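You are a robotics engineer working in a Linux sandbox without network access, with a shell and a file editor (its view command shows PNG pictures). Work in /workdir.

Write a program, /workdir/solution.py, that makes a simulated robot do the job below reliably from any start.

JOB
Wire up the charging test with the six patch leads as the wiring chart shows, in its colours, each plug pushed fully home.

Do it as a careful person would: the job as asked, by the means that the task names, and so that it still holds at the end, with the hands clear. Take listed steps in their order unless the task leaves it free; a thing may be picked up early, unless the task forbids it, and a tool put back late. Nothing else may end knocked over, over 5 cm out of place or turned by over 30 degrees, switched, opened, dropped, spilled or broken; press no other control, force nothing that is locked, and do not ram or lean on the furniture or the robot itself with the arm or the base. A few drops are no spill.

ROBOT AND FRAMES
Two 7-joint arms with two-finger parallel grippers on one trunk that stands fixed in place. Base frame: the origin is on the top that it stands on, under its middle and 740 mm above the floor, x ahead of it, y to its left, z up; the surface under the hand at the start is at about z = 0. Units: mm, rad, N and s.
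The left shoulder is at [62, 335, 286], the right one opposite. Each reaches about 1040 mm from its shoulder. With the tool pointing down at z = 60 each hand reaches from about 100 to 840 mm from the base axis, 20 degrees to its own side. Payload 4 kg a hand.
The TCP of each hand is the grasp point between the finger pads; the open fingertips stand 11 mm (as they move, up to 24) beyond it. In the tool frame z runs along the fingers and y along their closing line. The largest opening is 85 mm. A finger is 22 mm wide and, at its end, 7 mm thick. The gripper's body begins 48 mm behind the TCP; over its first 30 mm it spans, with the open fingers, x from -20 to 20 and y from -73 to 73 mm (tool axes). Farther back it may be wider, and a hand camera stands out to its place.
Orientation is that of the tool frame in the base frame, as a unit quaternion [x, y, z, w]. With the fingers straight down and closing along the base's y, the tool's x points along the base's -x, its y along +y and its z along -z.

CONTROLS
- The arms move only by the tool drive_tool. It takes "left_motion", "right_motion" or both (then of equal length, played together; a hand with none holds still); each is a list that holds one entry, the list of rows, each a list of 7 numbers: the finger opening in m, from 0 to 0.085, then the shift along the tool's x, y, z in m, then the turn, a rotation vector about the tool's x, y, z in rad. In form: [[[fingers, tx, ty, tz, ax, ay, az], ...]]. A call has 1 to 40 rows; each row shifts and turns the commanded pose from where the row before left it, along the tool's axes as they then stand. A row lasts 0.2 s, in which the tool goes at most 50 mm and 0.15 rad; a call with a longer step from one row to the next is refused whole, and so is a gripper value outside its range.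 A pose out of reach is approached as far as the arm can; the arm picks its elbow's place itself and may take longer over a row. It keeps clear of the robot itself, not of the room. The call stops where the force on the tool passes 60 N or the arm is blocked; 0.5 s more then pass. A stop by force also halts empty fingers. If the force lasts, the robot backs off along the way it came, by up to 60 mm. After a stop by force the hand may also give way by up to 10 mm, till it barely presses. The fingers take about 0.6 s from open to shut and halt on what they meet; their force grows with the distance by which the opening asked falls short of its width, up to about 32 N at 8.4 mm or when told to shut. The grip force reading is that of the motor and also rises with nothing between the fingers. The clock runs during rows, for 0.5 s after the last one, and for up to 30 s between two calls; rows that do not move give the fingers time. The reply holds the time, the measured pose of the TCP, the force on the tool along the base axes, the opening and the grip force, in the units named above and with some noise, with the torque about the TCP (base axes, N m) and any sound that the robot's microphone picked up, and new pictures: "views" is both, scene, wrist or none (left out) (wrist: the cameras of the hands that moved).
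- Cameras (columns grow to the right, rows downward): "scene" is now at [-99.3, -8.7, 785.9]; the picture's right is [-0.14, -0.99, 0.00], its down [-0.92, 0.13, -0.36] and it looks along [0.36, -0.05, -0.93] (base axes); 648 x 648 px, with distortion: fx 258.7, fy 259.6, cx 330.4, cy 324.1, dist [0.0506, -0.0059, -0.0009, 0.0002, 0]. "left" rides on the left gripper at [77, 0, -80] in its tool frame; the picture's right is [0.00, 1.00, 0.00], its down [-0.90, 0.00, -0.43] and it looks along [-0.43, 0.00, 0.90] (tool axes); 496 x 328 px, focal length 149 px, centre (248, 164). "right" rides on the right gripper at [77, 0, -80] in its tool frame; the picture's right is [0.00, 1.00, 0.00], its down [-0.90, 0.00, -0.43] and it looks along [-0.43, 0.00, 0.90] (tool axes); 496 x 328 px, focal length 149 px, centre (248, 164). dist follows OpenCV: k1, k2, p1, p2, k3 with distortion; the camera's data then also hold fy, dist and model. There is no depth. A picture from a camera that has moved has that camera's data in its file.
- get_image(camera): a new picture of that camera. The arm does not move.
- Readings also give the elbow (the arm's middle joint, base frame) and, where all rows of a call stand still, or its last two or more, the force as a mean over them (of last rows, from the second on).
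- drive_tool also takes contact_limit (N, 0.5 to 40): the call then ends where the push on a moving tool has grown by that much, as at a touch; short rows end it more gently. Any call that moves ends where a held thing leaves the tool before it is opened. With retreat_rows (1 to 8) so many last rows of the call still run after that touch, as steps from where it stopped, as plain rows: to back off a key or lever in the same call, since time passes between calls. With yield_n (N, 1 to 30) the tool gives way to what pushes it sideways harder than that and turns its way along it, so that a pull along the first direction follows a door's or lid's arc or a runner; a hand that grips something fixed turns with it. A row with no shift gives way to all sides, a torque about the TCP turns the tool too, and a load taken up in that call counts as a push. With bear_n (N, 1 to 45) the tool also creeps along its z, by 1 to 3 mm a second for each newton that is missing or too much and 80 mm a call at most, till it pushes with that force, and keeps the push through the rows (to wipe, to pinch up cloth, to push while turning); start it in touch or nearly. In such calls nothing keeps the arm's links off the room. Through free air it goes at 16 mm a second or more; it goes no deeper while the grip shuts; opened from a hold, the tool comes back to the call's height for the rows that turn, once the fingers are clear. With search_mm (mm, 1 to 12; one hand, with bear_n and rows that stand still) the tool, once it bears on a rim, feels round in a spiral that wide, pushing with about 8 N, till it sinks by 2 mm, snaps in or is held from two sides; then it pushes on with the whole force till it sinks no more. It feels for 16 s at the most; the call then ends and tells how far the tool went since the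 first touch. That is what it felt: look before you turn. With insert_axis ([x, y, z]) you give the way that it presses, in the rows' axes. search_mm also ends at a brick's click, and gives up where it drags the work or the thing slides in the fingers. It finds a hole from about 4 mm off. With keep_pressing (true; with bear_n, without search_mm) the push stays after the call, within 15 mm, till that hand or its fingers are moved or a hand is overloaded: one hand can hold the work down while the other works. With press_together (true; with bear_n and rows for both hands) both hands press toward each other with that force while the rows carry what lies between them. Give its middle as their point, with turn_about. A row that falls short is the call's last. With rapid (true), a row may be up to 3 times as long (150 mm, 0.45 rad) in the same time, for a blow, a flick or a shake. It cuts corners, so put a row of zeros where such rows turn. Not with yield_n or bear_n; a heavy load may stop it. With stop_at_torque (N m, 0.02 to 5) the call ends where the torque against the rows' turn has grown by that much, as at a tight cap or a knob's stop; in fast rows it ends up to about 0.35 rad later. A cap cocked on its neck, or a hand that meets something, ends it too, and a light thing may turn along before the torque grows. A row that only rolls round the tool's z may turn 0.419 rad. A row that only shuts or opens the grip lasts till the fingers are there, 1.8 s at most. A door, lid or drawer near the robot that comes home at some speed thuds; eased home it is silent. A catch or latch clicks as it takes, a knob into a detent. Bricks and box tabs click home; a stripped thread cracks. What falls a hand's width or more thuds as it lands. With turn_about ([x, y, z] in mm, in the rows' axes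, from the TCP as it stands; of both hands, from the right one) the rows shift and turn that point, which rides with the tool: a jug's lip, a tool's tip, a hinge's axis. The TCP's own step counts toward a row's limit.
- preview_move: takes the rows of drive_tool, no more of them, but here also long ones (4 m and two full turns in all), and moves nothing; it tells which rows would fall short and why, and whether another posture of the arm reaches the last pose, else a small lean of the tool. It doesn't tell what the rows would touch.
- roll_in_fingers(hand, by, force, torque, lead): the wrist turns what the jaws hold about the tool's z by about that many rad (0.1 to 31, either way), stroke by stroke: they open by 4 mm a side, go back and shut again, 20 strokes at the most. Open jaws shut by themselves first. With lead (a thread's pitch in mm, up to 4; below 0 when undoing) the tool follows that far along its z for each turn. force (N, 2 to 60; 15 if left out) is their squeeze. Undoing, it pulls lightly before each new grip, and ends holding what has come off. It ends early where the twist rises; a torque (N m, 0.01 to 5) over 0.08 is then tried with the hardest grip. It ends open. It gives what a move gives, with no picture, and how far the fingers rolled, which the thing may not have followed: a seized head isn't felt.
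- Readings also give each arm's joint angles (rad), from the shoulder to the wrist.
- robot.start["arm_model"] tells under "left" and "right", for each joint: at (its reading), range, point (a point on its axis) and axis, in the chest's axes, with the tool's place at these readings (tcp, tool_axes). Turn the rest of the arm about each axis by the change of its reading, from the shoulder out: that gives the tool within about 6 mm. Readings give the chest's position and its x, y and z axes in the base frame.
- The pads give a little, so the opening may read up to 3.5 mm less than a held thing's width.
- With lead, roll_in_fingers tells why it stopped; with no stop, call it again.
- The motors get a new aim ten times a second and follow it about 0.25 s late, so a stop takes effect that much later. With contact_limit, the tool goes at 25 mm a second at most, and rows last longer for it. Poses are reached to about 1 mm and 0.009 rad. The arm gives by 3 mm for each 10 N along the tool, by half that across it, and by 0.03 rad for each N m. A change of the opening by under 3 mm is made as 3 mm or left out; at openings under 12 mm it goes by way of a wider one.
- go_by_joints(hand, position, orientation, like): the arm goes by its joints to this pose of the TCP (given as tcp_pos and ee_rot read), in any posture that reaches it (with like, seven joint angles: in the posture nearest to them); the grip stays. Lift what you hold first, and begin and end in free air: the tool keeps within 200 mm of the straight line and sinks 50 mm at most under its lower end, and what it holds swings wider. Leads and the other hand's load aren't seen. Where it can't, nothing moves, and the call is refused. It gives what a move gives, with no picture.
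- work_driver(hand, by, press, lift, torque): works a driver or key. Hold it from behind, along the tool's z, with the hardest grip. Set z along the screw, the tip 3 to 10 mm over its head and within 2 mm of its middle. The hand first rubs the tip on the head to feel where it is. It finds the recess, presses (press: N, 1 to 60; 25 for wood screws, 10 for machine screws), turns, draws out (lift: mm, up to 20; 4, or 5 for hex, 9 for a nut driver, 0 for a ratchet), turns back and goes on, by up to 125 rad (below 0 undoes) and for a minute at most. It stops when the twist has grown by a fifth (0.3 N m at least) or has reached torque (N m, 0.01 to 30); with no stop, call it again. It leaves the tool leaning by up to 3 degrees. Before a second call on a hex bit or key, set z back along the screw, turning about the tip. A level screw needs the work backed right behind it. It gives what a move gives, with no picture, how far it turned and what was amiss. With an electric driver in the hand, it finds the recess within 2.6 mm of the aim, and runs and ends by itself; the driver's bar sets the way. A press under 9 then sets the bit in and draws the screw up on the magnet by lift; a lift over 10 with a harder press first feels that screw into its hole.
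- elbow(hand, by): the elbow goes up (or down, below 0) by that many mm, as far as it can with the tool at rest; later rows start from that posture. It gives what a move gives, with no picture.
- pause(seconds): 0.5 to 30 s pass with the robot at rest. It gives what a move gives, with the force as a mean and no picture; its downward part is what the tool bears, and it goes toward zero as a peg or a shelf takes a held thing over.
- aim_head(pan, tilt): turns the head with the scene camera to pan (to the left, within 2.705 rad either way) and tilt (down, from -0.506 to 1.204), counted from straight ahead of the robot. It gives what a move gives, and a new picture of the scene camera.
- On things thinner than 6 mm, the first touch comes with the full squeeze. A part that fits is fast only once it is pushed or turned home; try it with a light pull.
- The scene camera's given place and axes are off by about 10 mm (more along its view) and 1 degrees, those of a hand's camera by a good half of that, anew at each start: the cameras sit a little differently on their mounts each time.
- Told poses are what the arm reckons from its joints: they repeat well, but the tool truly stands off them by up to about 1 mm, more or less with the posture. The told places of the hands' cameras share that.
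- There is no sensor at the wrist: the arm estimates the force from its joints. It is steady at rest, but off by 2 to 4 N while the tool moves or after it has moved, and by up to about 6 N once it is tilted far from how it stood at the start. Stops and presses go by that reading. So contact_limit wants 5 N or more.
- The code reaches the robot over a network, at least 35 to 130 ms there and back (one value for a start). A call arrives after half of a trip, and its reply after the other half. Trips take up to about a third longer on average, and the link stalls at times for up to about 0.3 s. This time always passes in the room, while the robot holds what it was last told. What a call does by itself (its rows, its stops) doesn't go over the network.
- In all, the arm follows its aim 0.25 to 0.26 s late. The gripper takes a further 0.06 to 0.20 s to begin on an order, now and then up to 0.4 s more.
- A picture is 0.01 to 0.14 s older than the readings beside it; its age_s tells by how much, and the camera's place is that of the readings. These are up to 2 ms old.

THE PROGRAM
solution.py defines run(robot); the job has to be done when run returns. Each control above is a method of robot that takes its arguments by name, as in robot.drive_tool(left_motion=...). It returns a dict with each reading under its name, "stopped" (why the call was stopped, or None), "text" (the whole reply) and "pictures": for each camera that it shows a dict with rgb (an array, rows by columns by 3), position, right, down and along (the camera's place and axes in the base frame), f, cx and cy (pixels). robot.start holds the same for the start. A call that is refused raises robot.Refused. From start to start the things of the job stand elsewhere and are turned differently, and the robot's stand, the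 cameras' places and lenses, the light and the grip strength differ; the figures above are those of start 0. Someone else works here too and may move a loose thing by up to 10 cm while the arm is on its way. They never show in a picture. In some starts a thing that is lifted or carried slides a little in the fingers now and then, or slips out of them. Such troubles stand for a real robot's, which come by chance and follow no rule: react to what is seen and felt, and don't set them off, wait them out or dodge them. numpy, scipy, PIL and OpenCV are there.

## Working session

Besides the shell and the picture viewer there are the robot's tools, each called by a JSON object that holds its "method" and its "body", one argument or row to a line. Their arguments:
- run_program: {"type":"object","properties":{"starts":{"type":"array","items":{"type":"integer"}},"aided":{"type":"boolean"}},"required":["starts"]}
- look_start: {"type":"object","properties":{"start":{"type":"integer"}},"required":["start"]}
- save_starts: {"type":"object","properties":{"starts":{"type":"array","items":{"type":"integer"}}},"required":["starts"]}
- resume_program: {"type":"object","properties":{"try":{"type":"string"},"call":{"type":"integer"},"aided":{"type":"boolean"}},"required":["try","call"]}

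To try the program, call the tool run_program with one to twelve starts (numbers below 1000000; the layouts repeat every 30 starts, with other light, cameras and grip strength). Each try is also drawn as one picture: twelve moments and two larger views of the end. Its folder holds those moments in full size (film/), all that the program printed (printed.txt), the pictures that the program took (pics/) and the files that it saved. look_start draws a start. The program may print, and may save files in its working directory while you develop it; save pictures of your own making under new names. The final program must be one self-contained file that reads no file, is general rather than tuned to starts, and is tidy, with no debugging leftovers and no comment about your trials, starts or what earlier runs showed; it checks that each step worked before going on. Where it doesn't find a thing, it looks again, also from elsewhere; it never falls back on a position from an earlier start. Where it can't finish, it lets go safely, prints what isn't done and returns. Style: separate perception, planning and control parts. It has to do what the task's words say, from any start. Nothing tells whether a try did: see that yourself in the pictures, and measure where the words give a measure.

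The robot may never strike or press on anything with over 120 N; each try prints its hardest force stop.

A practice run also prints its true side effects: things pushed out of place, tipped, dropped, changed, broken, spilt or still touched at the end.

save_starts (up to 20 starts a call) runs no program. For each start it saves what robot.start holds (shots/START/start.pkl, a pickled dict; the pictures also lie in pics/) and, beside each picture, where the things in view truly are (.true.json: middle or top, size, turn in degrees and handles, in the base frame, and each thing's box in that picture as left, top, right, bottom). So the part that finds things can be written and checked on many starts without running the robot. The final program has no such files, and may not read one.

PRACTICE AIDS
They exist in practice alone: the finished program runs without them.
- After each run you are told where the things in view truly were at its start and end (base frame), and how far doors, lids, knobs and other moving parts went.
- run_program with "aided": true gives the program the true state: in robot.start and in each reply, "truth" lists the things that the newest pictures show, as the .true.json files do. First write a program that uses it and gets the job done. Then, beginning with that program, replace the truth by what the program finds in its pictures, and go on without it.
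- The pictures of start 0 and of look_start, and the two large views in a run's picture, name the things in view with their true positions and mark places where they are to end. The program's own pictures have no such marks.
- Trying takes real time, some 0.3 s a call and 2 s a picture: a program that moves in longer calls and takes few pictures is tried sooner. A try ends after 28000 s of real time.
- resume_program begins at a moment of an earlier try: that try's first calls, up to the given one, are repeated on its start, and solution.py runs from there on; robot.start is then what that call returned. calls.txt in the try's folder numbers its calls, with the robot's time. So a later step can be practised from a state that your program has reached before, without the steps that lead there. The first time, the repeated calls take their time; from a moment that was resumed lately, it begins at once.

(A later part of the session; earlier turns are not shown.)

```bash
cd /workdir && cat src/85_act.py src/90_job.py
```

```text
# ======================================================================================================
# Control: handling a lead
# ======================================================================================================

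# Where the socket is felt for, in this order (sideways, upward). A plug tips more easily than it shifts.
PROBES = ((0, 0), (0, 1.8), (0, -1.8), (1.6, 0.8), (-1.6, 0.8), (0, 3.6), (1.6, -1), (-1.6, -1), (0, -3.6),
          (1.4, 2.8), (-1.4, 2.8), (0, 5.4), (1.4, -2.8), (-1.4, -2.8))
# The leans (pitch, swing) with which a pin that jams is tried.
LEANS = rad([(0, 0), (4, 0), (-4, 0), (8, 0), (0, 3), (0, -3)])
LIGHT_PUSH, FIRM_PUSHES = 18, (33, 40)  # N; a plug that is held by its body slips under a firm push
BOOT_READS = (4.5, 14.0)
LOOSE = 1.4  # a plug that seems to stand out farther than the others by more than this isn't home


class Misplaced(Trouble):
    """A close look didn't bear out the map; nothing has been touched."""


class Held(namedtuple('Held', 'centre axis')):
    """A plug in the fingers, in the tool's frame."""

    def tip(self):
        return self.centre + TIP * self.axis


def find_on(view, ground, handle):
    """The plug, or the place on a cord, as this view shows it close to where it was thought to be, or None."""
    if isinstance(handle, Bight):
        across = np.arange(-8, 9)
        cover = ground.read(ground.layer(handle.colour), handle.at(*np.meshgrid(np.arange(-6, 7, 2), across))).mean(1)
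        return handle._replace(centre=handle.at(0, across[cover.argmax()])) if cover.max() > 0.25 else None
    plugs = (measure_plug(view, ground, plug) for plug in find_plugs(ground, handle.colour) if np.linalg.norm(plug.centre - handle.centre) < 14)
    return next((plug for plug in plugs if np.linalg.norm(plug.centre - handle.centre) < 10 and abs(wrap(plug.yaw - handle.yaw)) < 0.4), None)


def find_again(bench, hand, handle, yaw):
    """The handle and the ground round it by a close look; where that is unclear, from other sides too."""
    sightings = []
    for swing, higher in ((0, 0), (1.2, 45), (-1.2, 45), (2.6, 45)):
        view = bench.look(hand, handle.centre, CLOSE_HEIGHT + higher, yaw + swing)
        if view is not None:
            ground = ground_round(view, hand.pose, bench.panel, handle.centre)
            found = find_on(view, ground, handle)
            sightings += [(found, ground)] if found else []
            if found.score > 0.8 if found else ground.read(ground.layer(handle.colour), handle.spine()).mean() < 0.15:
                break
    if not sightings:
        raise Misplaced(f'the {handle.colour} lead does not lie as was thought')
    return max(sightings, key=lambda sighting: sighting[0].score)


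def touch_down(hand, pose):
    """Lowers the hand gently onto the bench near the pose; how far above the pose it stopped."""
    for again in (False, True):
        hand.drive([hand.aim.shifted(2 * UP)] * again + [pose.shifted(-4 * UP)], step=1.2, contact_limit=6)
        if hand.pose.position[2] < pose.position[2] + 1.2:
            break
    return hand.pose.position[2] - pose.position[2]


def holds(hand, handle):
    return hand.opening == SHUT and handle.READS[0] < hand.width < handle.READS[1]


def check_hold(hand, handle):
    if not holds(hand, handle):
        raise Trouble(f'the {hand.name} hand does not hold the {handle.colour} lead (opening {hand.width} mm)')


def pick(bench, hand, handle, grasp, tolerance):
    """Takes a plug or cord from the bench; the fingers may come to rest on something tolerance high."""
    handle, ground = find_again(bench, hand, handle, grasp.yaw(handle))
    poses = [grasp.pose(handle._replace(centre=handle.at(0, offset))) for _, offset in grasp.offsets(handle, ground, ground.taken())]
    hand.grip(grasp.opening(handle))
    bench.travel(hand, poses[0].shifted(45 * UP))
    for pose in poses:
        hand.move([at_height(hand.aim, pose.position[2] + 16), pose.shifted(16 * UP)], step=15)
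        if touch_down(hand, pose) < tolerance:
            break
    else:
        raise Trouble(f'something lies in the way of the fingers at the {handle.colour} lead')
    hand.grip(SHUT, picture=True)
    check_hold(hand, handle)
    hand.trail = [hand.aim]
    resting = at_height(hand.pose, max(hand.pose.position[2] - 1, pose.position[2]))
    return Held(resting.to_tool(handle.centre) * [1, 0, 1], heading(handle.yaw) @ pose.axes)


def carry(bench, hand, step, goal, aside):
    """Takes what the hand holds to the goal. With a side to the step, the lead's other plug lands toward aside."""
    panel, lead = bench.panel, step.lead
    if step.side:
        up, (down, _) = lifting_way(hand.name, hand.aim, panel), landing_way(hand.name, goal, aside, panel)
        if not (up and down):
            raise NoWay(f'the {hand.name} hand cannot lift the {lead.colour} lead to its place')
        hand.move(up, step=20)
        check_hold(hand, step.handle)
        bench.travel(hand, down[0], step=20, picture=True)
        hand.move(down[1:] + [goal], step=15)
    else:
        low = isinstance(step.handle, Bight) and lead.colour != 'black'
        tether = (panel.socket(lead.socket, STANDS_OUT), CORD_LENGTH[lead.colour] - 10) if lead.socket else None
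        bench.travel(hand, goal, 0 if low else CLEAR_HEIGHT, step=20, tether=tether)
    check_hold(hand, step.handle)


def set_down(hand, pose):
    """Lays what the hand holds on the bench from above the pose and draws the hand up."""
    hand.drive([pose.shifted(16 * UP)], step=10, contact_limit=SNAG)
    touch_down(hand, pose)
    hand.drive([hand.aim.shifted(UP)])
    hand.grip(OPEN)
    hand.drive([hand.aim.shifted(45 * UP)], step=15, contact_limit=SNAG)


def put_back(hand, handle, trail):
    """Lays what the hand still holds back where it was taken, along the way that it came."""
    if holds(hand, handle):
        hand.drive([pose for pose in trail[::-1] if pose.position[2] > trail[0].position[2] + 16], step=20, contact_limit=2 * SNAG)
        if np.linalg.norm(hand.pose.position - trail[0].position) < 60:
            set_down(hand, trail[0])


def lay(bench, step):
    """Moves a plug or a part of a cord to its place, or the whole lead with it."""
    hand = bench.take(step.grasp.hand)
    pick(bench, hand, step.handle, step.grasp, tolerance=2 if isinstance(step.handle, Bight) else 5)
    pose, aside = step.grasp.holding(step.place), step.side * right_of(step.place)
    if step.side:
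        bench.ground.forget(step.place.at([0, -120]) + 50 * aside, 110)
    else:
        bench.ground.forget(np.linspace(step.lead.spine()[::4], step.lead.spine()[::4] + step.place.centre - step.handle.centre, 6), 70)
    try:
        carry(bench, hand, step, pose.shifted((55 if step.side else 30) * UP), aside)
    except Trouble:
        put_back(hand, step.handle, hand.trail)
        raise
    set_down(hand, pose)


def push(hand, panel, force):
    """Pushes toward the panel up to this force, giving way sideways; True if a plug snaps home."""
    heard = len(hand.sounds)
    if hand.drive([hand.aim.shifted(58 * panel.inward)], step=1.0, contact_limit=force, yield_n=2):
        hand.drive([hand.pose], step=10)
    note('   pushed', force, np.array(panel.local(hand.pose.position)), hand.sounds[heard:], hand.width)
    return 'snap' in hand.sounds[heard:]


class Insertion:
    """Brings a held plug into a socket by feel."""

    def __init__(self, hand, panel, socket, held):
        self.hand, self.panel, self.held = hand, panel, held
        self.mouth = panel.socket(socket)
        self.roll = inserting_roll(hand.name, panel, socket)[0]

    def pose(self, depth, offset=(0, 0), pitch=0.0, swing=0.0):
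        """The hand's pose with the pin's tip so deep in the socket, offset sideways and upward, and pitched up."""
        tilt = np.arctan2(self.held.axis[2], -self.held.axis[0])
        axes = turn(swing * UP + pitch * self.panel.along) @ tool_axes(self.panel.yaw, tilt, self.roll)
        tip = self.mouth + depth * self.panel.inward + offset[0] * self.panel.along + offset[1] * UP
        return Pose(tip - axes @ self.held.tip(), axes)

    def tip(self):
        """The tip's depth and its offset by the hand's readings."""
        away = self.hand.pose.to_base(self.held.tip()) - self.mouth
        return away @ self.panel.inward, np.array([away @ self.panel.along, away[2]])

    def feel_length(self):
        """Touches the panel beside the socket to learn how far the pin truly stands out of the fingers."""
        self.hand.move([self.pose(-12, (5.5, 0))], step=12, picture=True)
        self.hand.drive([self.pose(14, (5.5, 0))], step=1.0, contact_limit=6)
        depth = self.tip()[0]
        note('   face', depth)
        if not -7 < depth < 4:
            raise Trouble('the plug has shifted in the fingers, or something lies before the socket')
        self.held = self.held._replace(centre=self.held.centre - depth / (self.held.axis @ (self.panel.inward @ self.hand.pose.axes)) * self.held.axis)
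        self.hand.drive([self.pose(-4, (5.5, 0))], step=4)

    def probe(self, offset, pitch):
        """Lines the tip up and advances it lightly; True if it has gone into the socket."""
        self.hand.move([self.pose(-3.5, offset, pitch)], step=4)
        for depth, least in ((3, 1.2), (6.5, 3)):
            self.hand.drive([self.pose(depth, offset, pitch)], step=1.5, rest=1)
            note('   probe', np.round(offset, 1), depth, *self.tip(), self.hand.force)
            if self.tip()[0] < least:
                self.hand.drive([self.pose(-3.5, offset, pitch)], step=4)
                return False
        return True

    def enter(self, pitch):
        """Pushes a pin that has found the socket on as far as a light push takes it; True if it is home then."""
        offset = self.tip()[1]
        for more_pitch, swing in LEANS:
            self.hand.drive([self.pose(min(self.tip()[0], 5), offset, pitch + more_pitch, swing)], step=2)
            snapped = push(self.hand, self.panel, LIGHT_PUSH)
            note('   push', *self.tip(), snapped, self.hand.width)
            if snapped or self.tip()[0] > 10:
                return snapped and abs(self.tip()[0] - PIN_LENGTH) < 1.2
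        raise Trouble('the pin jams in the socket')

    def run(self):
        """Leaves the plug in its socket, home (True) or not yet; if it can't, it draws the plug back."""
        try:
            self.feel_length()
            for offset in PROBES:
                pitch = np.sign(offset[1]) * max(abs(offset[1]) - 1, 0) / 22
                if self.probe(offset, pitch):
                    return self.enter(pitch)
            raise Trouble('the pin did not find the socket')
        except Trouble:
            self.hand.drive([self.hand.pose.shifted(-(self.tip()[0] + 30) * self.panel.inward)], step=3)
            raise


def press_home(hand, panel, pose):
    """Takes a plug by its boot, so that the fingers bear on the back of its body, and pushes it home."""
    hand.grip(AJAR)
    if not hand.drive([pose], step=6, contact_limit=SNAG):
        return False
    hand.grip(SHUT)
    note('   boot', hand.width)
    return BOOT_READS[0] < hand.width < BOOT_READS[1] and any(push(hand, panel, force) for force in FIRM_PUSHES)


def leave_plug(hand):
    hand.grip(AJAR)
    hand.move([hand.aim.shifted(-45 * hand.aim.axes[:, 2])], step=12)


def insert(bench, step):
    """Takes a plug from the bench and pushes it home in its socket, or else lays it back."""
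    hand, panel = bench.take(step.grasp.hand), bench.panel
    held = pick(bench, hand, step.handle, step.grasp, tolerance=2)
    insertion, aside = Insertion(hand, panel, step.socket, held), step.side * panel.along
    origin = panel.socket(step.socket, 140) + 90 * aside if step.side else step.handle.at(TAIL)
    bench.ground.forget(np.linspace(origin, panel.socket(step.socket, 90), 12), 110)
    trail = hand.trail
    try:
        carry(bench, hand, step, standing_off(insertion.pose(PIN_LENGTH), panel), aside)
        hand.trail = []
        home = insertion.run()
    except Trouble:
        put_back(hand, step.handle, trail)
        raise
    panel.plugged[step.socket] = step.handle.colour
    if not home:
        depth, (sideways, _) = insertion.tip()
        pose = pressing_pose(hand.name, panel, step.socket, max(PIN_LENGTH - depth, 4.5))
        home = press_home(hand, panel, pose.shifted(sideways * panel.along))
    leave_plug(hand)
    if not home:
        secure(bench, [step.socket])


def find_loose_plugs(bench, sockets):
    """Those of the sockets whose plug isn't home in any of three views, each with how far it is from home."""
    panel, found = bench.panel, {socket: [] for socket in SOCKETS if socket in sockets}

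    def doubtful(views):
        usual = np.median([0, 0] + [shorts[0] for shorts in found.values() if shorts and shorts[0] < 3])
        return [socket for socket, shorts in found.items() if len(shorts) in views and min(shorts, default=np.inf) > usual + LOOSE]

    for views, (aside, out) in enumerate(((20, 45), (-15, 55), (0, 35))):
        for name in sorted(HANDS, key=lambda name: bench.hands[name].parked):
            for socket in doubtful([views]):
                target = panel.at(SOCKETS[socket] + aside, out)
                if socket in doubtful([views]) and look_poses(name, panel, target, INSPECTION_HEIGHT, 0):
                    hand = bench.take(name)
                    view = bench.look(hand, target, INSPECTION_HEIGHT, panel.yaw + np.pi)
                    for near in doubtful([views]) if view else ():
                        if abs(SOCKETS[near] - SOCKETS[socket] - aside) < 55:
                            found[near].append(shortfall(view, hand.pose, panel, near))
    return {socket: np.median(found[socket]) for socket in doubtful([2, 3])}


def reseat(bench, socket, short):
    hand = bench.take(inserting_hands(bench.panel, socket)[0])
    pose = pressing_pose(hand.name, bench.panel, socket, short + 1)
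    hand.grip(AJAR)
    bench.travel(hand, pose.shifted(-55 * pose.axes[:, 2]), CLEAR_HEIGHT)
    press_home(hand, bench.panel, pose)
    leave_plug(hand)


def secure(bench, sockets):
    """Looks at the plugs in these sockets, presses home those that stand out, and returns any that still do."""
    for last_look in (False, False, True):
        loose = find_loose_plugs(bench, sockets)
        note('LOOSE', loose)
        sockets = [socket for socket in loose if loose[socket] < PIN_LENGTH]
        for socket in loose:
            if socket not in sockets:
                del bench.panel.plugged[socket]
                bench.ground.forget()
            elif not last_look:
                reseat(bench, socket, loose[socket])
    return sockets


def come_clear(hand):
    """Raises the empty hand gently. If a cord has caught a finger, gives it slack and turns out of it."""
    for twist in rad([50, -100, 50, 0]):
        if hand.drive([at_height(hand.aim, max(hand.aim.position[2], CRUISE_HEIGHT))], step=15, contact_limit=8):
            return
        slack = at_height(hand.aim, max(hand.aim.position[2] - 70, 45))
        hand.drive([slack, Pose(slack.position, turn(twist * UP) @ slack.axes)], step=15, contact_limit=SNAG)
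        for opening in (2 * OPEN, AJAR):
            hand.grip(opening)
    raise Trouble(f'the {hand.name} hand is caught')

# ======================================================================================================
# The job
# ======================================================================================================

MOST_STEPS = 60


def let_go(bench):
    """Brings the working hand back to an empty state above the bench."""
    for hand in bench.hands.values():
        if hand.parked:
            continue
        if hand.opening == SHUT and hand.width > 2 and hand.pose.position[2] > 35:
            away = max(80 - bench.panel.local(hand.pose.position)[1], 0)
            hand.drive([hand.aim.shifted(-away * bench.panel.inward)], step=10, contact_limit=20)
            hand.drive([at_height(hand.aim, 15)], step=5, contact_limit=6)
        hand.grip(max(hand.opening, OPEN))
        come_clear(hand)


def next_step(bench, setbacks, lays):
    """Looks over the bench, anew if something is missing, and plans the next step."""
    for last_try in (False, False, True):
        bench.survey()
        leads, complete = bench.leads()
        working = min(HANDS, key=lambda name: bench.hands[name].parked)
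        if complete or bench.ground.fresh or last_try:
            step = Planner(Layout(bench.ground, bench.panel, leads, setbacks, working), lays).next_step()
            if step.cost < np.inf:
                return step
        bench.ground.forget()
    return NO_STEP


def carry_out(bench, step):
    """Takes the step and marks the ground that it may have changed as unseen."""
    spine = step.lead.spine()
    try:
        (insert if isinstance(step, Insert) else lay)(bench, step)
    except Misplaced:
        bench.ground.forget(spine, 110)
        hand = bench.hands[step.grasp.hand]
        bench.ground.add(hand.view(), hand.pose, bench.panel)
        raise
    except Trouble:
        bench.ground.forget(spine, 110)
        raise
    bench.ground.forget(spine, 45)


def wire(bench):
    """Works until all is wired or nothing more can be done; returns the sockets whose plug isn't home."""
    setbacks, lays, pops = [], Counter(), 0
    for _ in range(MOST_STEPS):
        step, heard = NO_STEP, sum(hand.sounds.count('pop') for hand in bench.hands.values())
        try:
            if heard > pops or len(bench.panel.plugged) == 2 * len(CHART):
                pops, loose = heard, secure(bench, bench.panel.plugged)
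                if len(bench.panel.plugged) == 2 * len(CHART):
                    return loose
            step = next_step(bench, setbacks, lays)
            if step is NO_STEP:
                break
            lays[step.lead.colour] += isinstance(step, Lay)
            carry_out(bench, step)
            if isinstance(step, Insert):
                lays.clear()
        except Trouble as trouble:
            print(f'Trying again: {trouble}.')
            if step.handle:
                setbacks.append((step.handle.centre, step.grasp))
            let_go(bench)
    return secure(bench, bench.panel.plugged)


def run(robot):
    bench, loose = Bench(robot), []
    try:
        bench.prepare()
        loose = wire(bench)
        for hand in bench.hands.values():
            bench.park(hand)
    except Trouble as trouble:
        print(f'Stopped: {trouble}.')
        with contextlib.suppress(Trouble):
            let_go(bench)
    plugged = bench.panel.plugged if bench.panel else {}
    for colour, *sockets in CHART:
        for socket in sockets:
            if socket not in plugged or socket in loose:
                print(f'Not done: the {colour} plug for {socket} is not home.')
```

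```bash
cd /workdir && ls && cat sumr.sh nt.sh && ls runs 2>/dev/null | tail -15; bash sumr.sh 023
```

```text
__pycache__
build.sh
close.py
dev
dev.py
ed.py
exp.sh
last.sh
lib.py
maps.py
mont.py
nt.sh
old
pics
pics.py
pushes.py
replan.py
runs
short.py
shots
show.py
solution.py
src
start0
sumr.sh
t.py
t1.py
tile.py
tops.py
truth30.pkl
view
for d in runs/$1_start*; do n=$d/notes.txt; echo "$(basename $d) $(tail -1 $n) plans $(grep -c PLAN $n) lays $(grep -c ' Lay ' $n) boots $(grep -c boot $n) troubles $(grep TROUBLE $n | grep -vc 'no way') noway $(grep -c 'no way' $n) stops $(grep -c STOP $n) loose $(grep LOOSE $n | grep -vc '{}')"; done
grep -v -e probe -e '   face' -e '   held' -e '  short' -e '  push' -e '  boot' -e 'no way' runs/$1/notes.txt | cut -c1-${2:-120}
020_start29
020_start4
020_start6
021_start4
022_start4
023_start1
023_start10
023_start11
023_start12
023_start17
023_start4
023_start5
023_start7
023_start8
023_start9
023_start1 [620 1600] END 12 plans 20 lays 8 boots 7 troubles 0 noway 0 stops 0 loose 0
023_start10 [589 1482] END 12 plans 18 lays 6 boots 7 troubles 0 noway 0 stops 1 loose 0
023_start11 [509 1301] END 12 plans 16 lays 4 boots 8 troubles 0 noway 0 stops 1 loose 0
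023_start12 [864 2011] END 12 plans 29 lays 16 boots 8 troubles 9 noway 3 stops 0 loose 0
023_start17 [1488 3382] END 11 plans 62 lays 39 boots 5 troubles 40 noway 13 stops 1 loose 0
023_start4 [656 1581] END 12 plans 19 lays 6 boots 10 troubles 0 noway 0 stops 5 loose 1
023_start5 [501 1254] END 12 plans 16 lays 4 boots 7 troubles 0 noway 0 stops 1 loose 0
023_start7 [844 1533] END 12 plans 20 lays 8 boots 6 troubles 2 noway 32 stops 1 loose 0
023_start8 [555 1368] END 12 plans 17 lays 5 boots 7 troubles 0 noway 0 stops 2 loose 0
023_start9 [918 2050] END 12 plans 29 lays 7 boots 8 troubles 1 noway 19 stops 3 loose 0
```

```bash
cd /workdir && cat dev/log.py dev/hooks.py maps.py replan.py
```

```text
import pickle,time
np.set_printoptions(precision=2,suppress=True,linewidth=200)
class Logged:
    def __init__(s,r):
        s._r=r; s.start=r.start; s.Refused=r.Refused; s.log=[]; s.n=0; s.t=0
    def __getattr__(s,k):
        f=getattr(s._r,k)
        def g(**a):
            s.n+=1
            try: r=f(**a)
            except s.Refused as e:
                note('   REFUSED',k,e); raise
            s.t=r.get('time_s',s.t)
            if k=='preview_move':
                if 'fall short' in r['text']: note('   PREVIEW',r['text'][:300])
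            else: s.log.append((s.n,k,{x:y for x,y in a.items() if 'motion' not in x},[x[:-7] for x in a if 'motion' in x],r))
            if r.get('stopped') and 'as much as was asked' not in r['stopped']: note('   STOP',r['stopped'])
            return r
        return g

_R=None; _F=None; _N=[0]; _DATA=[]
def note(*a):
    print('[%d %.0f]'%(_R.n,_R.t),*[round(float(x),2) if isinstance(x,(float,np.floating)) else x for x in a],file=_F,flush=True)
PAL=np.array([[255,40,40],[255,230,0],[60,120,255],[255,255,255]],np.float32)
def _draw(g,leads,step):
    im=np.clip(g.cover@PAL+(g.sharpness>0)[...,None]*np.array([30,30,30])+(g.sharpness>.3)[...,None]*15,0,255).astype('u1')
    px=lambda p:np.round((np.asarray(p)-g.corner)[...,1::-1]).astype(np.int32)
    box=lambda p,c:cv2.polylines(im,[px(p.at([REAR,FRONT,TIP,FRONT,REAR],[9,9,0,-9,-9]))],True,c,1)
    for l in leads:
        for p in l.plugs: box(p,(0,255,0))
        cv2.polylines(im,[px(l.cord[::2])+[0,4]],False,(0,160,0),1)
    if step.handle:
        cv2.circle(im,tuple(px(step.handle.centre).tolist()),22,(255,0,255))
        if isinstance(step,Lay):
            box(step.place,(255,0,255))
            if step.side: cv2.polylines(im,[px(step.place.at(*(np.vstack([[-30,0],LANDED_CORD,LANDED_PLUG])*[1,-step.side]).T))],False,(255,0,255),1)
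    return np.ascontiguousarray(im[::-1,::-1,::-1])
def _pl(p,panel): return '' if p is None else '%s%s(%.0f,%.0f,%.0f)'%(p.colour,'~'*isinstance(p,Bight),*panel.local(p.centre)[:2],np.degrees(p.yaw))
def _st(s,panel):
    if s.handle is None: return 'NONE'
    g=s.grasp;return '%s %.1f %s %s/%d/%.0f/%.0f -> %s'%(type(s).__name__,s.cost,_pl(s.handle,panel),g.hand,g.flip,np.degrees(g.tilt),np.degrees(g.skew),s.socket if isinstance(s,Insert) else _pl(s.place,panel))+' s%d'%s.side
_steps=Planner.next_step
def _s(self):
    t=time.time();r=_steps(self);_N[0]+=1;L=self.layout
    note('PLAN',_N[0],'%.1fs'%(time.time()-t),sum(len(l.plugs) for l in L.leads)+len(self.panel.plugged),_st(r,self.panel))
    cv2.imwrite('map%02d.png'%_N[0],_draw(L.ground,L.leads,r))
    pickle.dump((L.ground.corner,(L.ground.cover*255).astype('u1'),(L.ground.sharpness*200).clip(0,255).astype('u1'),self.panel.values,dict(self.panel.plugged),[(c,tuple(g) if g else None) for c,g in L.setbacks],L.working_hand,dict(self.lays)),gzip.open('plan%02d.pkl.gz'%_N[0],'wb',1))
    return r
Planner.next_step=_s
import gzip
_init=Bench.__init__
def _i(self,r):
    global _B; _B=self; _init(self,r)
Bench.__init__=_i
_tinit=Trouble.__init__
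def _t(self,*a): _tinit(self,*a); note('TROUBLE',*a)
Trouble.__init__=_t
_pick=pick
def pick(bench,hand,plug,grasp,tolerance):
    h=_pick(bench,hand,plug,grasp,tolerance); _DATA.append(('pick',_R.n,hand.name,tuple(h)))
    note('   held',hand.width,'dz %.1f'%(hand.pose.position[2]-grasp.pose(plug).position[2]));return h
_run=run
def run(robot):
    global _R,_F
    _R=Logged(robot);_F=open('notes.txt','w')
    try: _run(_R)
    finally:
        note('END',len(_B.panel.plugged))
        pickle.dump(dict(log=[(n,k,a,h,{x:y for x,y in r.items()}) for n,k,a,h,r in _R.log],data=_DATA,panel=_B.panel.values,mounts={n:h.mount for n,h in _B.hands.items()}),open('log.pkl','wb'))
import sys,glob,cv2,numpy as np
# usage: maps.py RUN n.. [RUN2 n..]   (n or lo-hi)
fs=[]
for a in sys.argv[1:]:
    if 'start' in a: d=a
    else:
        lo,hi=(map(int,a.split('-')) if '-' in a else (int(a),int(a)))
        fs+=[(d,n) for n in range(lo,hi+1)]
ims=[]
c=2 if len(fs)<=4 else 3
for d,n in fs:
    im=cv2.imread(f'runs/{d}/map%02d.png'%n)
    if im is None: continue
    im=im[55:420,110:1000]; im=cv2.resize(im,None,fx=1560/c/890,fy=1560/c/890,interpolation=cv2.INTER_AREA)
    cv2.putText(im,f'{d[9:]}:{n}',(5,16),0,.5,(0,255,0),1); im[-1]=90; im[:,-1]=90; ims.append(im)
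while len(ims)%c: ims.append(ims[0]*0)
cv2.imwrite('view/a.png',np.vstack([np.hstack(ims[i:i+c]) for i in range(0,len(ims),c)]))
from lib import *
import gzip
exec(open('/workdir/dev/hooks.py').read().split('_steps=Planner')[0])
def restore(d,n):
    x=pickle.load(gzip.open(f'/workdir/runs/{d}/plan%02d.pkl.gz'%n))
    g=Ground(x[0],x[2].shape); g.cover=x[1].astype('f4')/255; g.sharpness=x[2].astype('f4')/200
    b=Bench.__new__(Bench); b.ground=g; b.panel=Panel(*x[3]); b.panel.plugged=x[4]
    return b,[(c,Grasp(*t)) for c,t in x[5] if t and len(t)==5],x[6],Counter(x[7] if len(x)>7 else {})
if __name__=='__main__':
    ims=[]
    for a in sys.argv[1:]:
        d,n=a.split(':'); b,sb,w,lays=restore(d,int(n)); t=time.time(); leads,ok=b.leads(); t1=time.time()
        s=Planner(Layout(b.ground,b.panel,leads,sb,w),lays).next_step()
        print(a,ok,'%.1f+%.1fs'%(t1-t,time.time()-t1),_st(s,b.panel))
        ims.append(label(_draw(b.ground,leads,s)[50:480,90:1000],a))
    sheet([cv2.resize(i,None,fx=.85,fy=.85,interpolation=cv2.INTER_AREA) for i in ims],2,bgr=True)
```

```bash
cd /workdir && grep -v -e probe -e '   face' -e '   held' -e '  short' -e '  push' -e '  boot' runs/023_start9/notes.txt | cut -c1-260 | awk '!seen[substr($0,index($0,"]"))]++' | head -70
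```

```text
[45 108] TROUBLE the left hand has no way to [ 196. -362.  143.]
[48 121] PLAN 1 0.9s 12 Insert 1.5 red(226,80,64) left/0/22/0 -> ammeter A s1
[78 195] PLAN 2 0.0s 12 Insert 1.1 red(308,38,-16) right/0/22/0 -> switch OUT s0
[107 268] PLAN 3 0.3s 12 Lay 2.4 red(53,143,-120) right/0/0/0 -> red(108,100,0) s-1
[127 327] PLAN 4 0.0s 12 Insert 0.2 red(108,95,4) right/0/22/0 -> switch IN s-1
[163 409] PLAN 5 0.0s 12 Insert 0.1 red(49,47,24) right/0/22/0 -> charger + s0
[184 463]    STOP stopped in row 39 (right hand): the arm was blocked; the commanded pose is now the measured one
[189 469] PLAN 6 3.4s 12 Lay 22.4 black~(440,110,118) right/1/0/0 -> black~(317,256,118) s0
[210 515] PLAN 7 2.7s 12 Lay 6.5 yellow(525,112,96) left/0/0/0 -> yellow(528,100,0) s1
[233 591] PLAN 8 0.0s 12 Insert 3.2 yellow(573,93,4) left/0/22/0 -> bank S+ s-1
[259 658] PLAN 9 0.0s 12 Insert 0.0 yellow(383,57,14) left/0/22/0 -> voltmeter V s0
[280 717]    STOP stopped in row 39 (left hand): the arm was blocked; the commanded pose is now the measured one
[287 727] PLAN 10 0.4s 12 Lay 5.8 blue(436,248,80) left/0/0/0 -> blue(416,165,-60) s-1
[309 795]    PREVIEW left hand would fall short: row 7, 8, 9 (row 7: the arm would meet the robot's body; short by 35.0 mm and 0.07 rad; another posture of the arm reaches the last pose)
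[310 795]    PREVIEW left hand would fall short: row 8, 9 (row 8: the arm would meet the robot's body; short by 34.0 mm and 0.052 rad; another posture of the arm reaches the last pose)
[311 795]    PREVIEW left hand would fall short: row 8, 9, 10 (row 8: the arm would meet the robot's body; short by 35.0 mm and 0.07 rad; another posture of the arm reaches the last pose)
[312 795]    PREVIEW left hand would fall short: row 9, 10 (row 9: the arm would meet the robot's body; short by 34.0 mm and 0.052 rad; another posture of the arm reaches the last pose)
[313 795]    PREVIEW left hand would fall short: row 9, 10, 11, 12, 13, 14, 15, 16, 17, 18, 19, 20, 21, 22, 23, 24, 25, 26, 27, 28 (row 9: the arm would meet the robot's body; short by 2.0 mm and 0.07 rad; another posture of the arm reaches the last pose)
[314 795]    PREVIEW left hand would fall short: row 9, 10, 11, 12, 13, 14, 15, 16, 17, 18, 19, 20, 21, 22, 23, 24, 25, 26, 27, 28, 29, 30 (row 9: the arm would meet the robot's body; short by 2.0 mm and 0.07 rad; another posture of the arm reaches the last po
[315 795]    PREVIEW left hand would fall short: row 8, 9, 10 (row 8: the arm would meet the robot's body; short by 36.0 mm and 0.07 rad; another posture of the arm reaches the last pose)
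[316 795]    PREVIEW left hand would fall short: row 9, 10, 11, 12 (row 9: joint 6, 7 at its end (1 is at the shoulder); short by 36.0 mm and 0.07 rad; another posture of the arm reaches the last pose)
[316 795] TROUBLE the left hand has no way to [ 211. -297.  160.]
[317 795]    PREVIEW left hand would fall short: row 6, 7, 8, 9, 10 (row 6: the arm would meet the robot's body; short by 26.0 mm and 0.105 rad; another posture of the arm reaches the last pose)
[318 795]    PREVIEW left hand would fall short: row 6, 7, 8, 9, 10 (row 6: the arm would meet the robot's body; short by 17.0 mm and 0.07 rad; another posture of the arm reaches the last pose)
[319 795]    PREVIEW left hand would fall short: row 7, 8, 9, 10, 11 (row 7: the arm would meet the robot's body; short by 26.0 mm and 0.105 rad; another posture of the arm reaches the last pose)
[320 795]    PREVIEW left hand would fall short: row 7, 8, 9, 10, 11 (row 7: the arm would meet the robot's body; short by 17.0 mm and 0.07 rad; another posture of the arm reaches the last pose)
[321 795]    PREVIEW left hand would fall short: row 9, 10, 11, 12, 13, 14, 15, 16, 17, 18, 19, 20, 21, 22, 23, 24, 25, 26, 27 (row 9: the arm would meet the robot's body; short by 2.0 mm and 0.07 rad; another posture of the arm reaches the last pose)
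[323 795]    PREVIEW left hand would fall short: row 7, 8, 9, 10, 11 (row 7: the arm would meet the robot's body; short by 29.0 mm and 0.122 rad; another posture of the arm reaches the last pose)
[324 795]    PREVIEW left hand would fall short: row 7, 8, 9, 10, 11 (row 7: the arm would meet the robot's body; short by 20.0 mm and 0.087 rad; another posture of the arm reaches the last pose)
[324 795] TROUBLE the left hand has no way to [ 219. -265.  160.]
[325 795]    PREVIEW left hand would fall short: row 6, 7, 8, 9, 10, 11, 12, 13, 14 (row 6: the arm would meet the robot's body; short by 8.0 mm and 0.052 rad; another posture of the arm reaches the last pose)
[326 795]    PREVIEW left hand would fall short: row 6, 7, 8, 9, 10, 11, 12, 13, 14 (row 6: the arm would meet the robot's body; short by 3.0 mm and 0.017 rad; another posture of the arm reaches the last pose)
[327 795]    PREVIEW left hand would fall short: row 7, 8, 9, 10, 11, 12, 13, 14, 15 (row 7: the arm would meet the robot's body; short by 6.0 mm and 0.052 rad; another posture of the arm reaches the last pose)
[328 795]    PREVIEW left hand would fall short: row 8, 9, 10, 11, 12, 13, 14, 15 (row 8: the arm would meet the robot's body; short by 17.0 mm and 0.122 rad; another posture of the arm reaches the last pose)
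[329 795]    PREVIEW left hand would fall short: row 9, 10, 11, 12, 13, 14, 15, 16, 17, 18, 19, 20, 21, 22, 23, 24, 25 (row 9: the arm would meet the robot's body; short by 2.0 mm and 0.07 rad; another posture of the arm reaches the last pose)
[331 795]    PREVIEW left hand would fall short: row 7, 8, 9, 10, 11, 12, 13, 14, 15 (row 7: the arm would meet the robot's body; short by 10.0 mm and 0.07 rad; another posture of the arm reaches the last pose)
[332 795]    PREVIEW left hand would fall short: row 7, 8, 9, 10, 11, 12, 13, 14, 15 (row 7: the arm would meet the robot's body; short by 5.0 mm and 0.035 rad; another posture of the arm reaches the last pose)
[332 795] TROUBLE the left hand has no way to [ 211. -233.  160.]
[333 795]    PREVIEW left hand would fall short: row 7, 8, 9, 10, 11, 12, 13, 14, 15, 16, 17, 18, 19, 20, 21, 22, 23, 24, 25, 26, 27, 28, 29, 30, 31, 32, 33, 34, 35, 36, 37, 38 (row 7: the arm would meet the robot's body; short by 8.0 mm and 0.122 rad; another
[334 795]    PREVIEW left hand would fall short: row 7, 8, 9, 10, 11, 12, 13, 14, 15, 16, 17, 18, 19, 20, 21, 22, 23, 24, 25, 26, 27, 28, 29, 30, 31, 32, 33, 34, 35, 36, 37, 38 (row 7: the arm would meet the robot's body; short by 3.0 mm and 0.07 rad; another 
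[335 795]    PREVIEW left hand would fall short: row 9, 10, 11, 12, 13, 14, 15, 16, 17, 18, 19, 20, 21, 22, 23, 24, 25, 26, 27, 28, 29, 30, 31, 32, 33, 34, 35, 36, 37, 38, 39 (row 9: the arm would meet the robot's body; short by 2.0 mm and 0.105 rad; another p
[337 795]    PREVIEW left hand would fall short: row 4, 5, 6, 7, 8, 9, 10, 11, 12, 13, 14, 15, 16 (row 4: the arm would meet the robot's body; short by 8.0 mm and 0.14 rad; another posture of the arm reaches the last pose)
[338 795]    PREVIEW left hand would fall short: row 4, 5, 6, 7, 8, 9, 10, 11, 12, 13, 14, 15, 16 (row 4: the arm would meet the robot's body; short by 3.0 mm and 0.07 rad; another posture of the arm reaches the last pose)
[339 795]    PREVIEW left hand would fall short: row 6, 7, 8, 9, 10, 11, 12, 13, 14, 15, 16, 17, 18 (row 6: the arm would meet the robot's body; short by 5.0 mm and 0.244 rad; another posture of the arm reaches the last pose)
[340 795] TROUBLE the left hand has no way to [ 140. -273.  183.]
[340 795] PLAN 11 0.0s 12 Insert 3.2 blue(416,165,-56) left/0/22/0 -> bank S- s-1
[349 824]    PREVIEW left hand would fall short: row 6, 7, 8, 9 (row 6: the arm would meet the robot's body; short by 11.0 mm and 0.122 rad; another posture of the arm reaches the last pose)
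[350 824]    PREVIEW left hand would fall short: row 6, 7, 8, 9 (row 6: the arm would meet the robot's body; short by 10.0 mm and 0.122 rad; another posture of the arm reaches the last pose)
[351 824]    PREVIEW left hand would fall short: row 10, 11, 12, 14, 15 (row 10: joint 6, 7 at its end (1 is at the shoulder); short by 9.0 mm and 0.105 rad; another posture of the arm reaches the last pose)
[352 824]    PREVIEW left hand would fall short: row 10, 11, 12, 14, 15 (row 10: joint 6, 7 at its end (1 is at the shoulder); short by 10.0 mm and 0.105 rad; another posture of the arm reaches the last pose)
[353 824]    PREVIEW left hand would fall short: row 6, 7, 8, 9, 10, 11, 12, 13, 14, 15, 16, 17, 18 (row 6: the arm would meet the robot's body; short by 3.0 mm and 0.052 rad; another posture of the arm reaches the last pose)
[354 824]    PREVIEW left hand would fall short: row 7, 8, 9, 10, 11, 12, 13, 14, 15, 16, 17, 18 (row 7: the arm would meet the robot's body; short by 3.0 mm and 0.035 rad; another posture of the arm reaches the last pose)
[354 824] TROUBLE the left hand has no way to [ 330. -113.  340.]
[365 856] PLAN 12 0.3s 12 Insert 3.2 blue(387,115,-52) left/0/22/0 -> voltmeter COM s1
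[374 881]    PREVIEW left hand would fall short: row 3, 4, 5, 6, 7 (row 3: the arm would meet the robot's body; short by 5.0 mm and 0.035 rad; another posture of the arm reaches the last pose)
[375 881]    PREVIEW left hand would fall short: row 4, 5, 6, 7 (row 4: the arm would meet the robot's body; short by 26.0 mm and 0.122 rad; another posture of the arm reaches the last pose)
[376 881]    PREVIEW left hand would fall short: row 5, 6, 7, 8, 9, 10, 11, 12, 13, 14, 15, 16 (row 5: the arm would meet the robot's body; short by 2.0 mm and 0.07 rad; another posture of the arm reaches the last pose)
[377 881]    PREVIEW left hand would fall short: row 7, 8, 9, 10, 11, 12, 13, 14, 15, 16, 17, 18, 19, 20 (row 7: the arm would meet the robot's body; short by 7.0 mm and 0.122 rad; another posture of the arm reaches the last pose)
[377 881] TROUBLE the left hand has no way to [ 331. -238.  340.]
[389 914]    PREVIEW left hand would fall short: row 4 (row 4: the arm would meet the robot's body; short by 37.0 mm and 0.035 rad; another posture of the arm reaches the last pose)
[391 917] PLAN 13 0.0s 12 Insert 3.2 blue(393,153,-44) left/0/22/0 -> bank S- s-1
[400 942]    PREVIEW left hand would fall short: row 3, 4, 5, 6, 7 (row 3: the arm would meet the robot's body; short by 3.0 mm and 0.035 rad; another posture of the arm reaches the last pose)
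[401 942]    PREVIEW left hand would fall short: row 3, 4, 5, 6, 7 (row 3: the arm would meet the robot's body; short by 4.0 mm and 0.035 rad; another posture of the arm reaches the last pose)
[402 942]    PREVIEW left hand would fall short: row 8, 9, 10, 12, 13 (row 8: joint 6, 7 at its end (1 is at the shoulder); short by 11.0 mm and 0.087 rad; another posture of the arm reaches the last pose)
[404 942]    PREVIEW left hand would fall short: row 3, 4, 5, 6, 7, 8, 9, 10, 11, 12, 13, 14, 15 (row 3: the arm would meet the robot's body; short by 2.0 mm and 0.052 rad; another posture of the arm reaches the last pose)
[405 942]    PREVIEW left hand would fall short: row 4, 5, 6, 7, 8, 9, 10, 11, 12, 13, 14, 15 (row 4: the arm would meet the robot's body; short by 6.0 mm and 0.07 rad; another posture of the arm reaches the last pose)
[418 977] PLAN 14 0.3s 12 Insert 3.9 blue(366,137,-60) left/0/22/0 -> voltmeter COM s1
[419 977]    PREVIEW left hand would fall short: row 3, 4, 5, 6, 7, 8, 9, 10, 11, 12, 13, 14 (row 3: joint 7 at its end (1 is at the shoulder); short by 5.0 mm and 0.244 rad; another posture of the arm reaches the last pose)
[420 977]    PREVIEW left hand would fall short: row 3, 4, 5, 6, 7, 8, 9, 10, 11, 12, 13, 14, 15 (row 3: joint 7 at its end (1 is at the shoulder); short by 10.0 mm and 0.105 rad; another posture of the arm reaches the last pose)
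[421 977]    PREVIEW left hand would fall short: row 4, 5, 6, 7, 8, 9, 10, 11, 12, 13, 14, 15 (row 4: joint 7 at its end (1 is at the shoulder); short by 4.0 mm and 0.192 rad; another posture of the arm reaches the last pose)
```

```bash
cd /workdir && grep -v -e probe -e '   face' -e '   held' -e '  short' -e '  push' -e '  boot' runs/023_start7/notes.txt | cut -c1-240 | awk '!seen[substr($0,index($0,"]"),60)]++' | head -60
```

```text
[46 107] PLAN 1 0.1s 12 Insert 0.2 red(296,119,80) left/0/22/0 -> ammeter A s1
[72 174] PLAN 2 0.0s 12 Insert 0.4 red(312,43,-20) left/0/22/0 -> switch OUT s0
[98 235] PLAN 3 0.6s 12 Lay 7.3 yellow(488,98,60) left/0/0/0 -> yellow(388,70,-0) s1
[118 294] PLAN 4 0.0s 12 Insert 3.2 yellow(436,56,6) left/0/22/0 -> bank S+ s-1
[144 362] PLAN 5 0.0s 12 Insert 0.0 yellow(379,65,14) left/0/22/0 -> voltmeter V s0
[186 443] PLAN 6 0.3s 12 Lay 9.8 red(89,99,-114) left/0/-12/0 -> red(-88,100,-0) s-1
[206 505] PLAN 7 0.0s 12 Insert 5.7 red(47,212,-128) right/0/22/0 -> switch IN s-1
[239 603] PLAN 8 0.0s 12 Insert 1.2 red(64,30,14) right/0/22/0 -> charger + s0
[261 652] PLAN 9 0.4s 12 Lay 20.1 black~(515,208,-81) left/1/-12/0 -> black~(386,283,-81) s0
[285 726] PLAN 10 0.6s 12 Lay 6.6 blue(558,194,96) left/0/-12/0 -> blue(388,130,-30) s-1
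[311 811] PLAN 11 0.0s 12 Insert 4.0 blue(391,129,-28) left/0/22/0 -> bank S- s-1
[349 907] PLAN 12 0.0s 12 Insert 1.1 blue(352,34,16) left/0/22/0 -> voltmeter COM s0
[373 962] PLAN 13 0.8s 12 Lay 7.6 red(-136,97,-4) left/0/-12/0 -> red(276,100,-0) s1
[385 1014] TROUBLE the left hand did not get to [ 317. -111.  340.]: None
[392 1023]    PREVIEW left hand would fall short: row 1, 2, 3, 4, 5, 6, 7, 8, 9, 10, 11, 12, 13, 14, 15, 16, 17, 18, 19, 20, 21, 22, 23, 24, 25, 26 (row 1: joint 1 at its end (1 is at the shoulder); short by 1.0 mm and 0.105 rad; another po
[393 1023]    PREVIEW left hand would fall short: row 4, 5, 6, 7, 8, 9, 10, 11, 12, 13, 14, 15, 16, 17, 18, 19, 20, 21, 22, 23, 24, 25, 26 (row 4: joint 1 at its end (1 is at the shoulder); short by 7.0 mm and 0.175 rad; another posture of 
[399 1023] TROUBLE the left hand has no way to [369. 237. 160.]
[405 1023]    PREVIEW left hand would fall short: row 2, 3, 4, 5, 6, 7, 8, 9, 10, 11, 12, 13, 14, 15, 16, 17, 18, 19, 20, 21, 22, 23, 24, 25 (row 2: joint 1 at its end (1 is at the shoulder); short by 7.0 mm and 0.192 rad; another posture o
[407 1023] TROUBLE the left hand has no way to [364. 270. 160.]
[409 1023]    PREVIEW left hand would fall short: row 12, 13, 14, 15, 16, 17, 18, 19, 20, 21, 22, 23, 24 (row 12: joint 6, 7 at its end (1 is at the shoulder); short by 17.0 mm and 0.227 rad; another posture of the arm reaches the last pose
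[415 1023]    PREVIEW left hand would fall short: row 1, 2, 3, 12, 13, 14, 15, 16, 17, 18, 19, 20, 21, 22, 23, 24, 25, 26 (row 1: joint 1 at its end (1 is at the shoulder); short by 17.0 mm and 0.0 rad; another posture of the arm reaches th
[415 1023] TROUBLE the left hand has no way to [401. 285. 143.]
[423 1023] TROUBLE the left hand has no way to [344. 296. 160.]
[425 1023]    PREVIEW left hand would fall short: row 7, 8, 9, 10, 11, 12, 13, 14, 15, 16, 17, 18, 19, 20, 21, 22, 23, 24, 25, 26 (row 7: joint 1 at its end (1 is at the shoulder); short by 26.0 mm and 0.262 rad; no clear posture reaches th
[431 1023] TROUBLE the left hand has no way to [ 369. -163.  160.]
[439 1023] TROUBLE the left hand has no way to [ 322. -157.  183.]
[447 1023] TROUBLE the left hand has no way to [ 356. -194.  160.]
[449 1023]    PREVIEW left hand would fall short: row 6, 7, 8, 9, 10, 11, 12, 13, 14, 15, 16, 17, 18, 19, 20, 21, 22, 23, 24 (row 6: joint 1 at its end (1 is at the shoulder); short by 23.0 mm and 0.244 rad; no clear posture reaches the las
[455 1023] TROUBLE the left hand has no way to [ 364. -130.  160.]
[457 1023]    PREVIEW left hand would fall short: row 3, 4, 5, 6, 7, 8, 9, 10, 11, 12, 13, 14, 15, 16, 17, 18, 19, 20, 21, 22, 23, 24, 25, 26 (row 3: joint 1 at its end (1 is at the shoulder); short by 10.0 mm and 0.192 rad; another posture
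[463 1023] TROUBLE the left hand has no way to [289. 232. 143.]
[471 1023] TROUBLE the left hand has no way to [281. 285. 143.]
[472 1023]    PREVIEW left hand would fall short: row 1, 2, 3, 4, 5 (row 1: joint 1 at its end (1 is at the shoulder); short by 25.0 mm and 0.105 rad; another posture of the arm reaches the last pose)
[479 1023] TROUBLE the left hand has no way to [268. 182. 143.]
[487 1023] TROUBLE the left hand has no way to [299. 230. 193.]
[495 1023] TROUBLE the left hand has no way to [ 249. -173.  160.]
[497 1023]    PREVIEW left hand would fall short: row 8, 9, 10, 11, 12, 13, 14, 15, 16, 17, 18, 19, 20, 21, 22, 23, 24, 25, 26 (row 8: joint 1 at its end (1 is at the shoulder); short by 31.0 mm and 0.262 rad; no clear posture reaches the l
[503 1023] TROUBLE the left hand has no way to [ 289. -178.  143.]
[511 1023] TROUBLE the left hand has no way to [ 236. -204.  160.]
[519 1023] TROUBLE the left hand has no way to [ 244. -140.  160.]
[527 1023] TROUBLE the left hand has no way to [369. 167. 160.]
[535 1023] TROUBLE the left hand has no way to [364. 200. 160.]
[538 1023]    PREVIEW left hand would fall short: row 1, 2, 3, 4, 6, 9 (row 1: joint 1 at its end (1 is at the shoulder); short by 0.0 mm and 0.105 rad; another posture of the arm reaches the last pose)
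[539 1023]    PREVIEW left hand would fall short: row 1, 2, 5, 6, 7 (row 1: joint 1 at its end (1 is at the shoulder); short by 0.0 mm and 0.105 rad; another posture of the arm reaches the last pose)
[543 1023] TROUBLE the left hand has no way to [356. 136. 160.]
[551 1023] TROUBLE the left hand has no way to [344. 226. 160.]
[559 1023] TROUBLE the left hand has no way to [ 332. -267.  183.]
[567 1023] TROUBLE the left hand has no way to [ 329. -275.  183.]
[575 1023] TROUBLE the left hand has no way to [ 354. -214.  160.]
[583 1023] TROUBLE the left hand has no way to [ 374. -240.  160.]
[591 1023] TROUBLE the left hand has no way to [289. -63. 160.]
[599 1023] TROUBLE the left hand has no way to [329. -68. 143.]
[607 1023] TROUBLE the left hand has no way to [242. -57. 183.]
[615 1023] TROUBLE the left hand has no way to [276. -94. 160.]
[617 1050] TROUBLE the left hand did not get to [389. 297. 160.]: None
[621 1051]    PREVIEW left hand would fall short: row 2, 3, 4, 5, 7, 9, 10 (row 2: joint 1 at its end (1 is at the shoulder); short by 28.0 mm and 0.0 rad; another posture of the arm reaches the last pose)
[624 1051] TROUBLE the left hand has no way to [328. -95. 160.]
[625 1051]    PREVIEW left hand would fall short: row 2, 3, 7, 8 (row 2: joint 1 at its end (1 is at the shoulder); short by 6.0 mm and 0.017 rad; another posture of the arm reaches the last pose)
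[626 1051]    PREVIEW left hand would fall short: row 2, 3 (row 2: joint 1 at its end (1 is at the shoulder); short by 15.0 mm and 0.035 rad; another posture of the arm reaches the last pose)
[627 1051]    PREVIEW left hand would fall short: row 2, 3, 4 (row 2: joint 1 at its end (1 is at the shoulder); short by 26.0 mm and 0.0 rad; another posture of the arm reaches the last pose)
```

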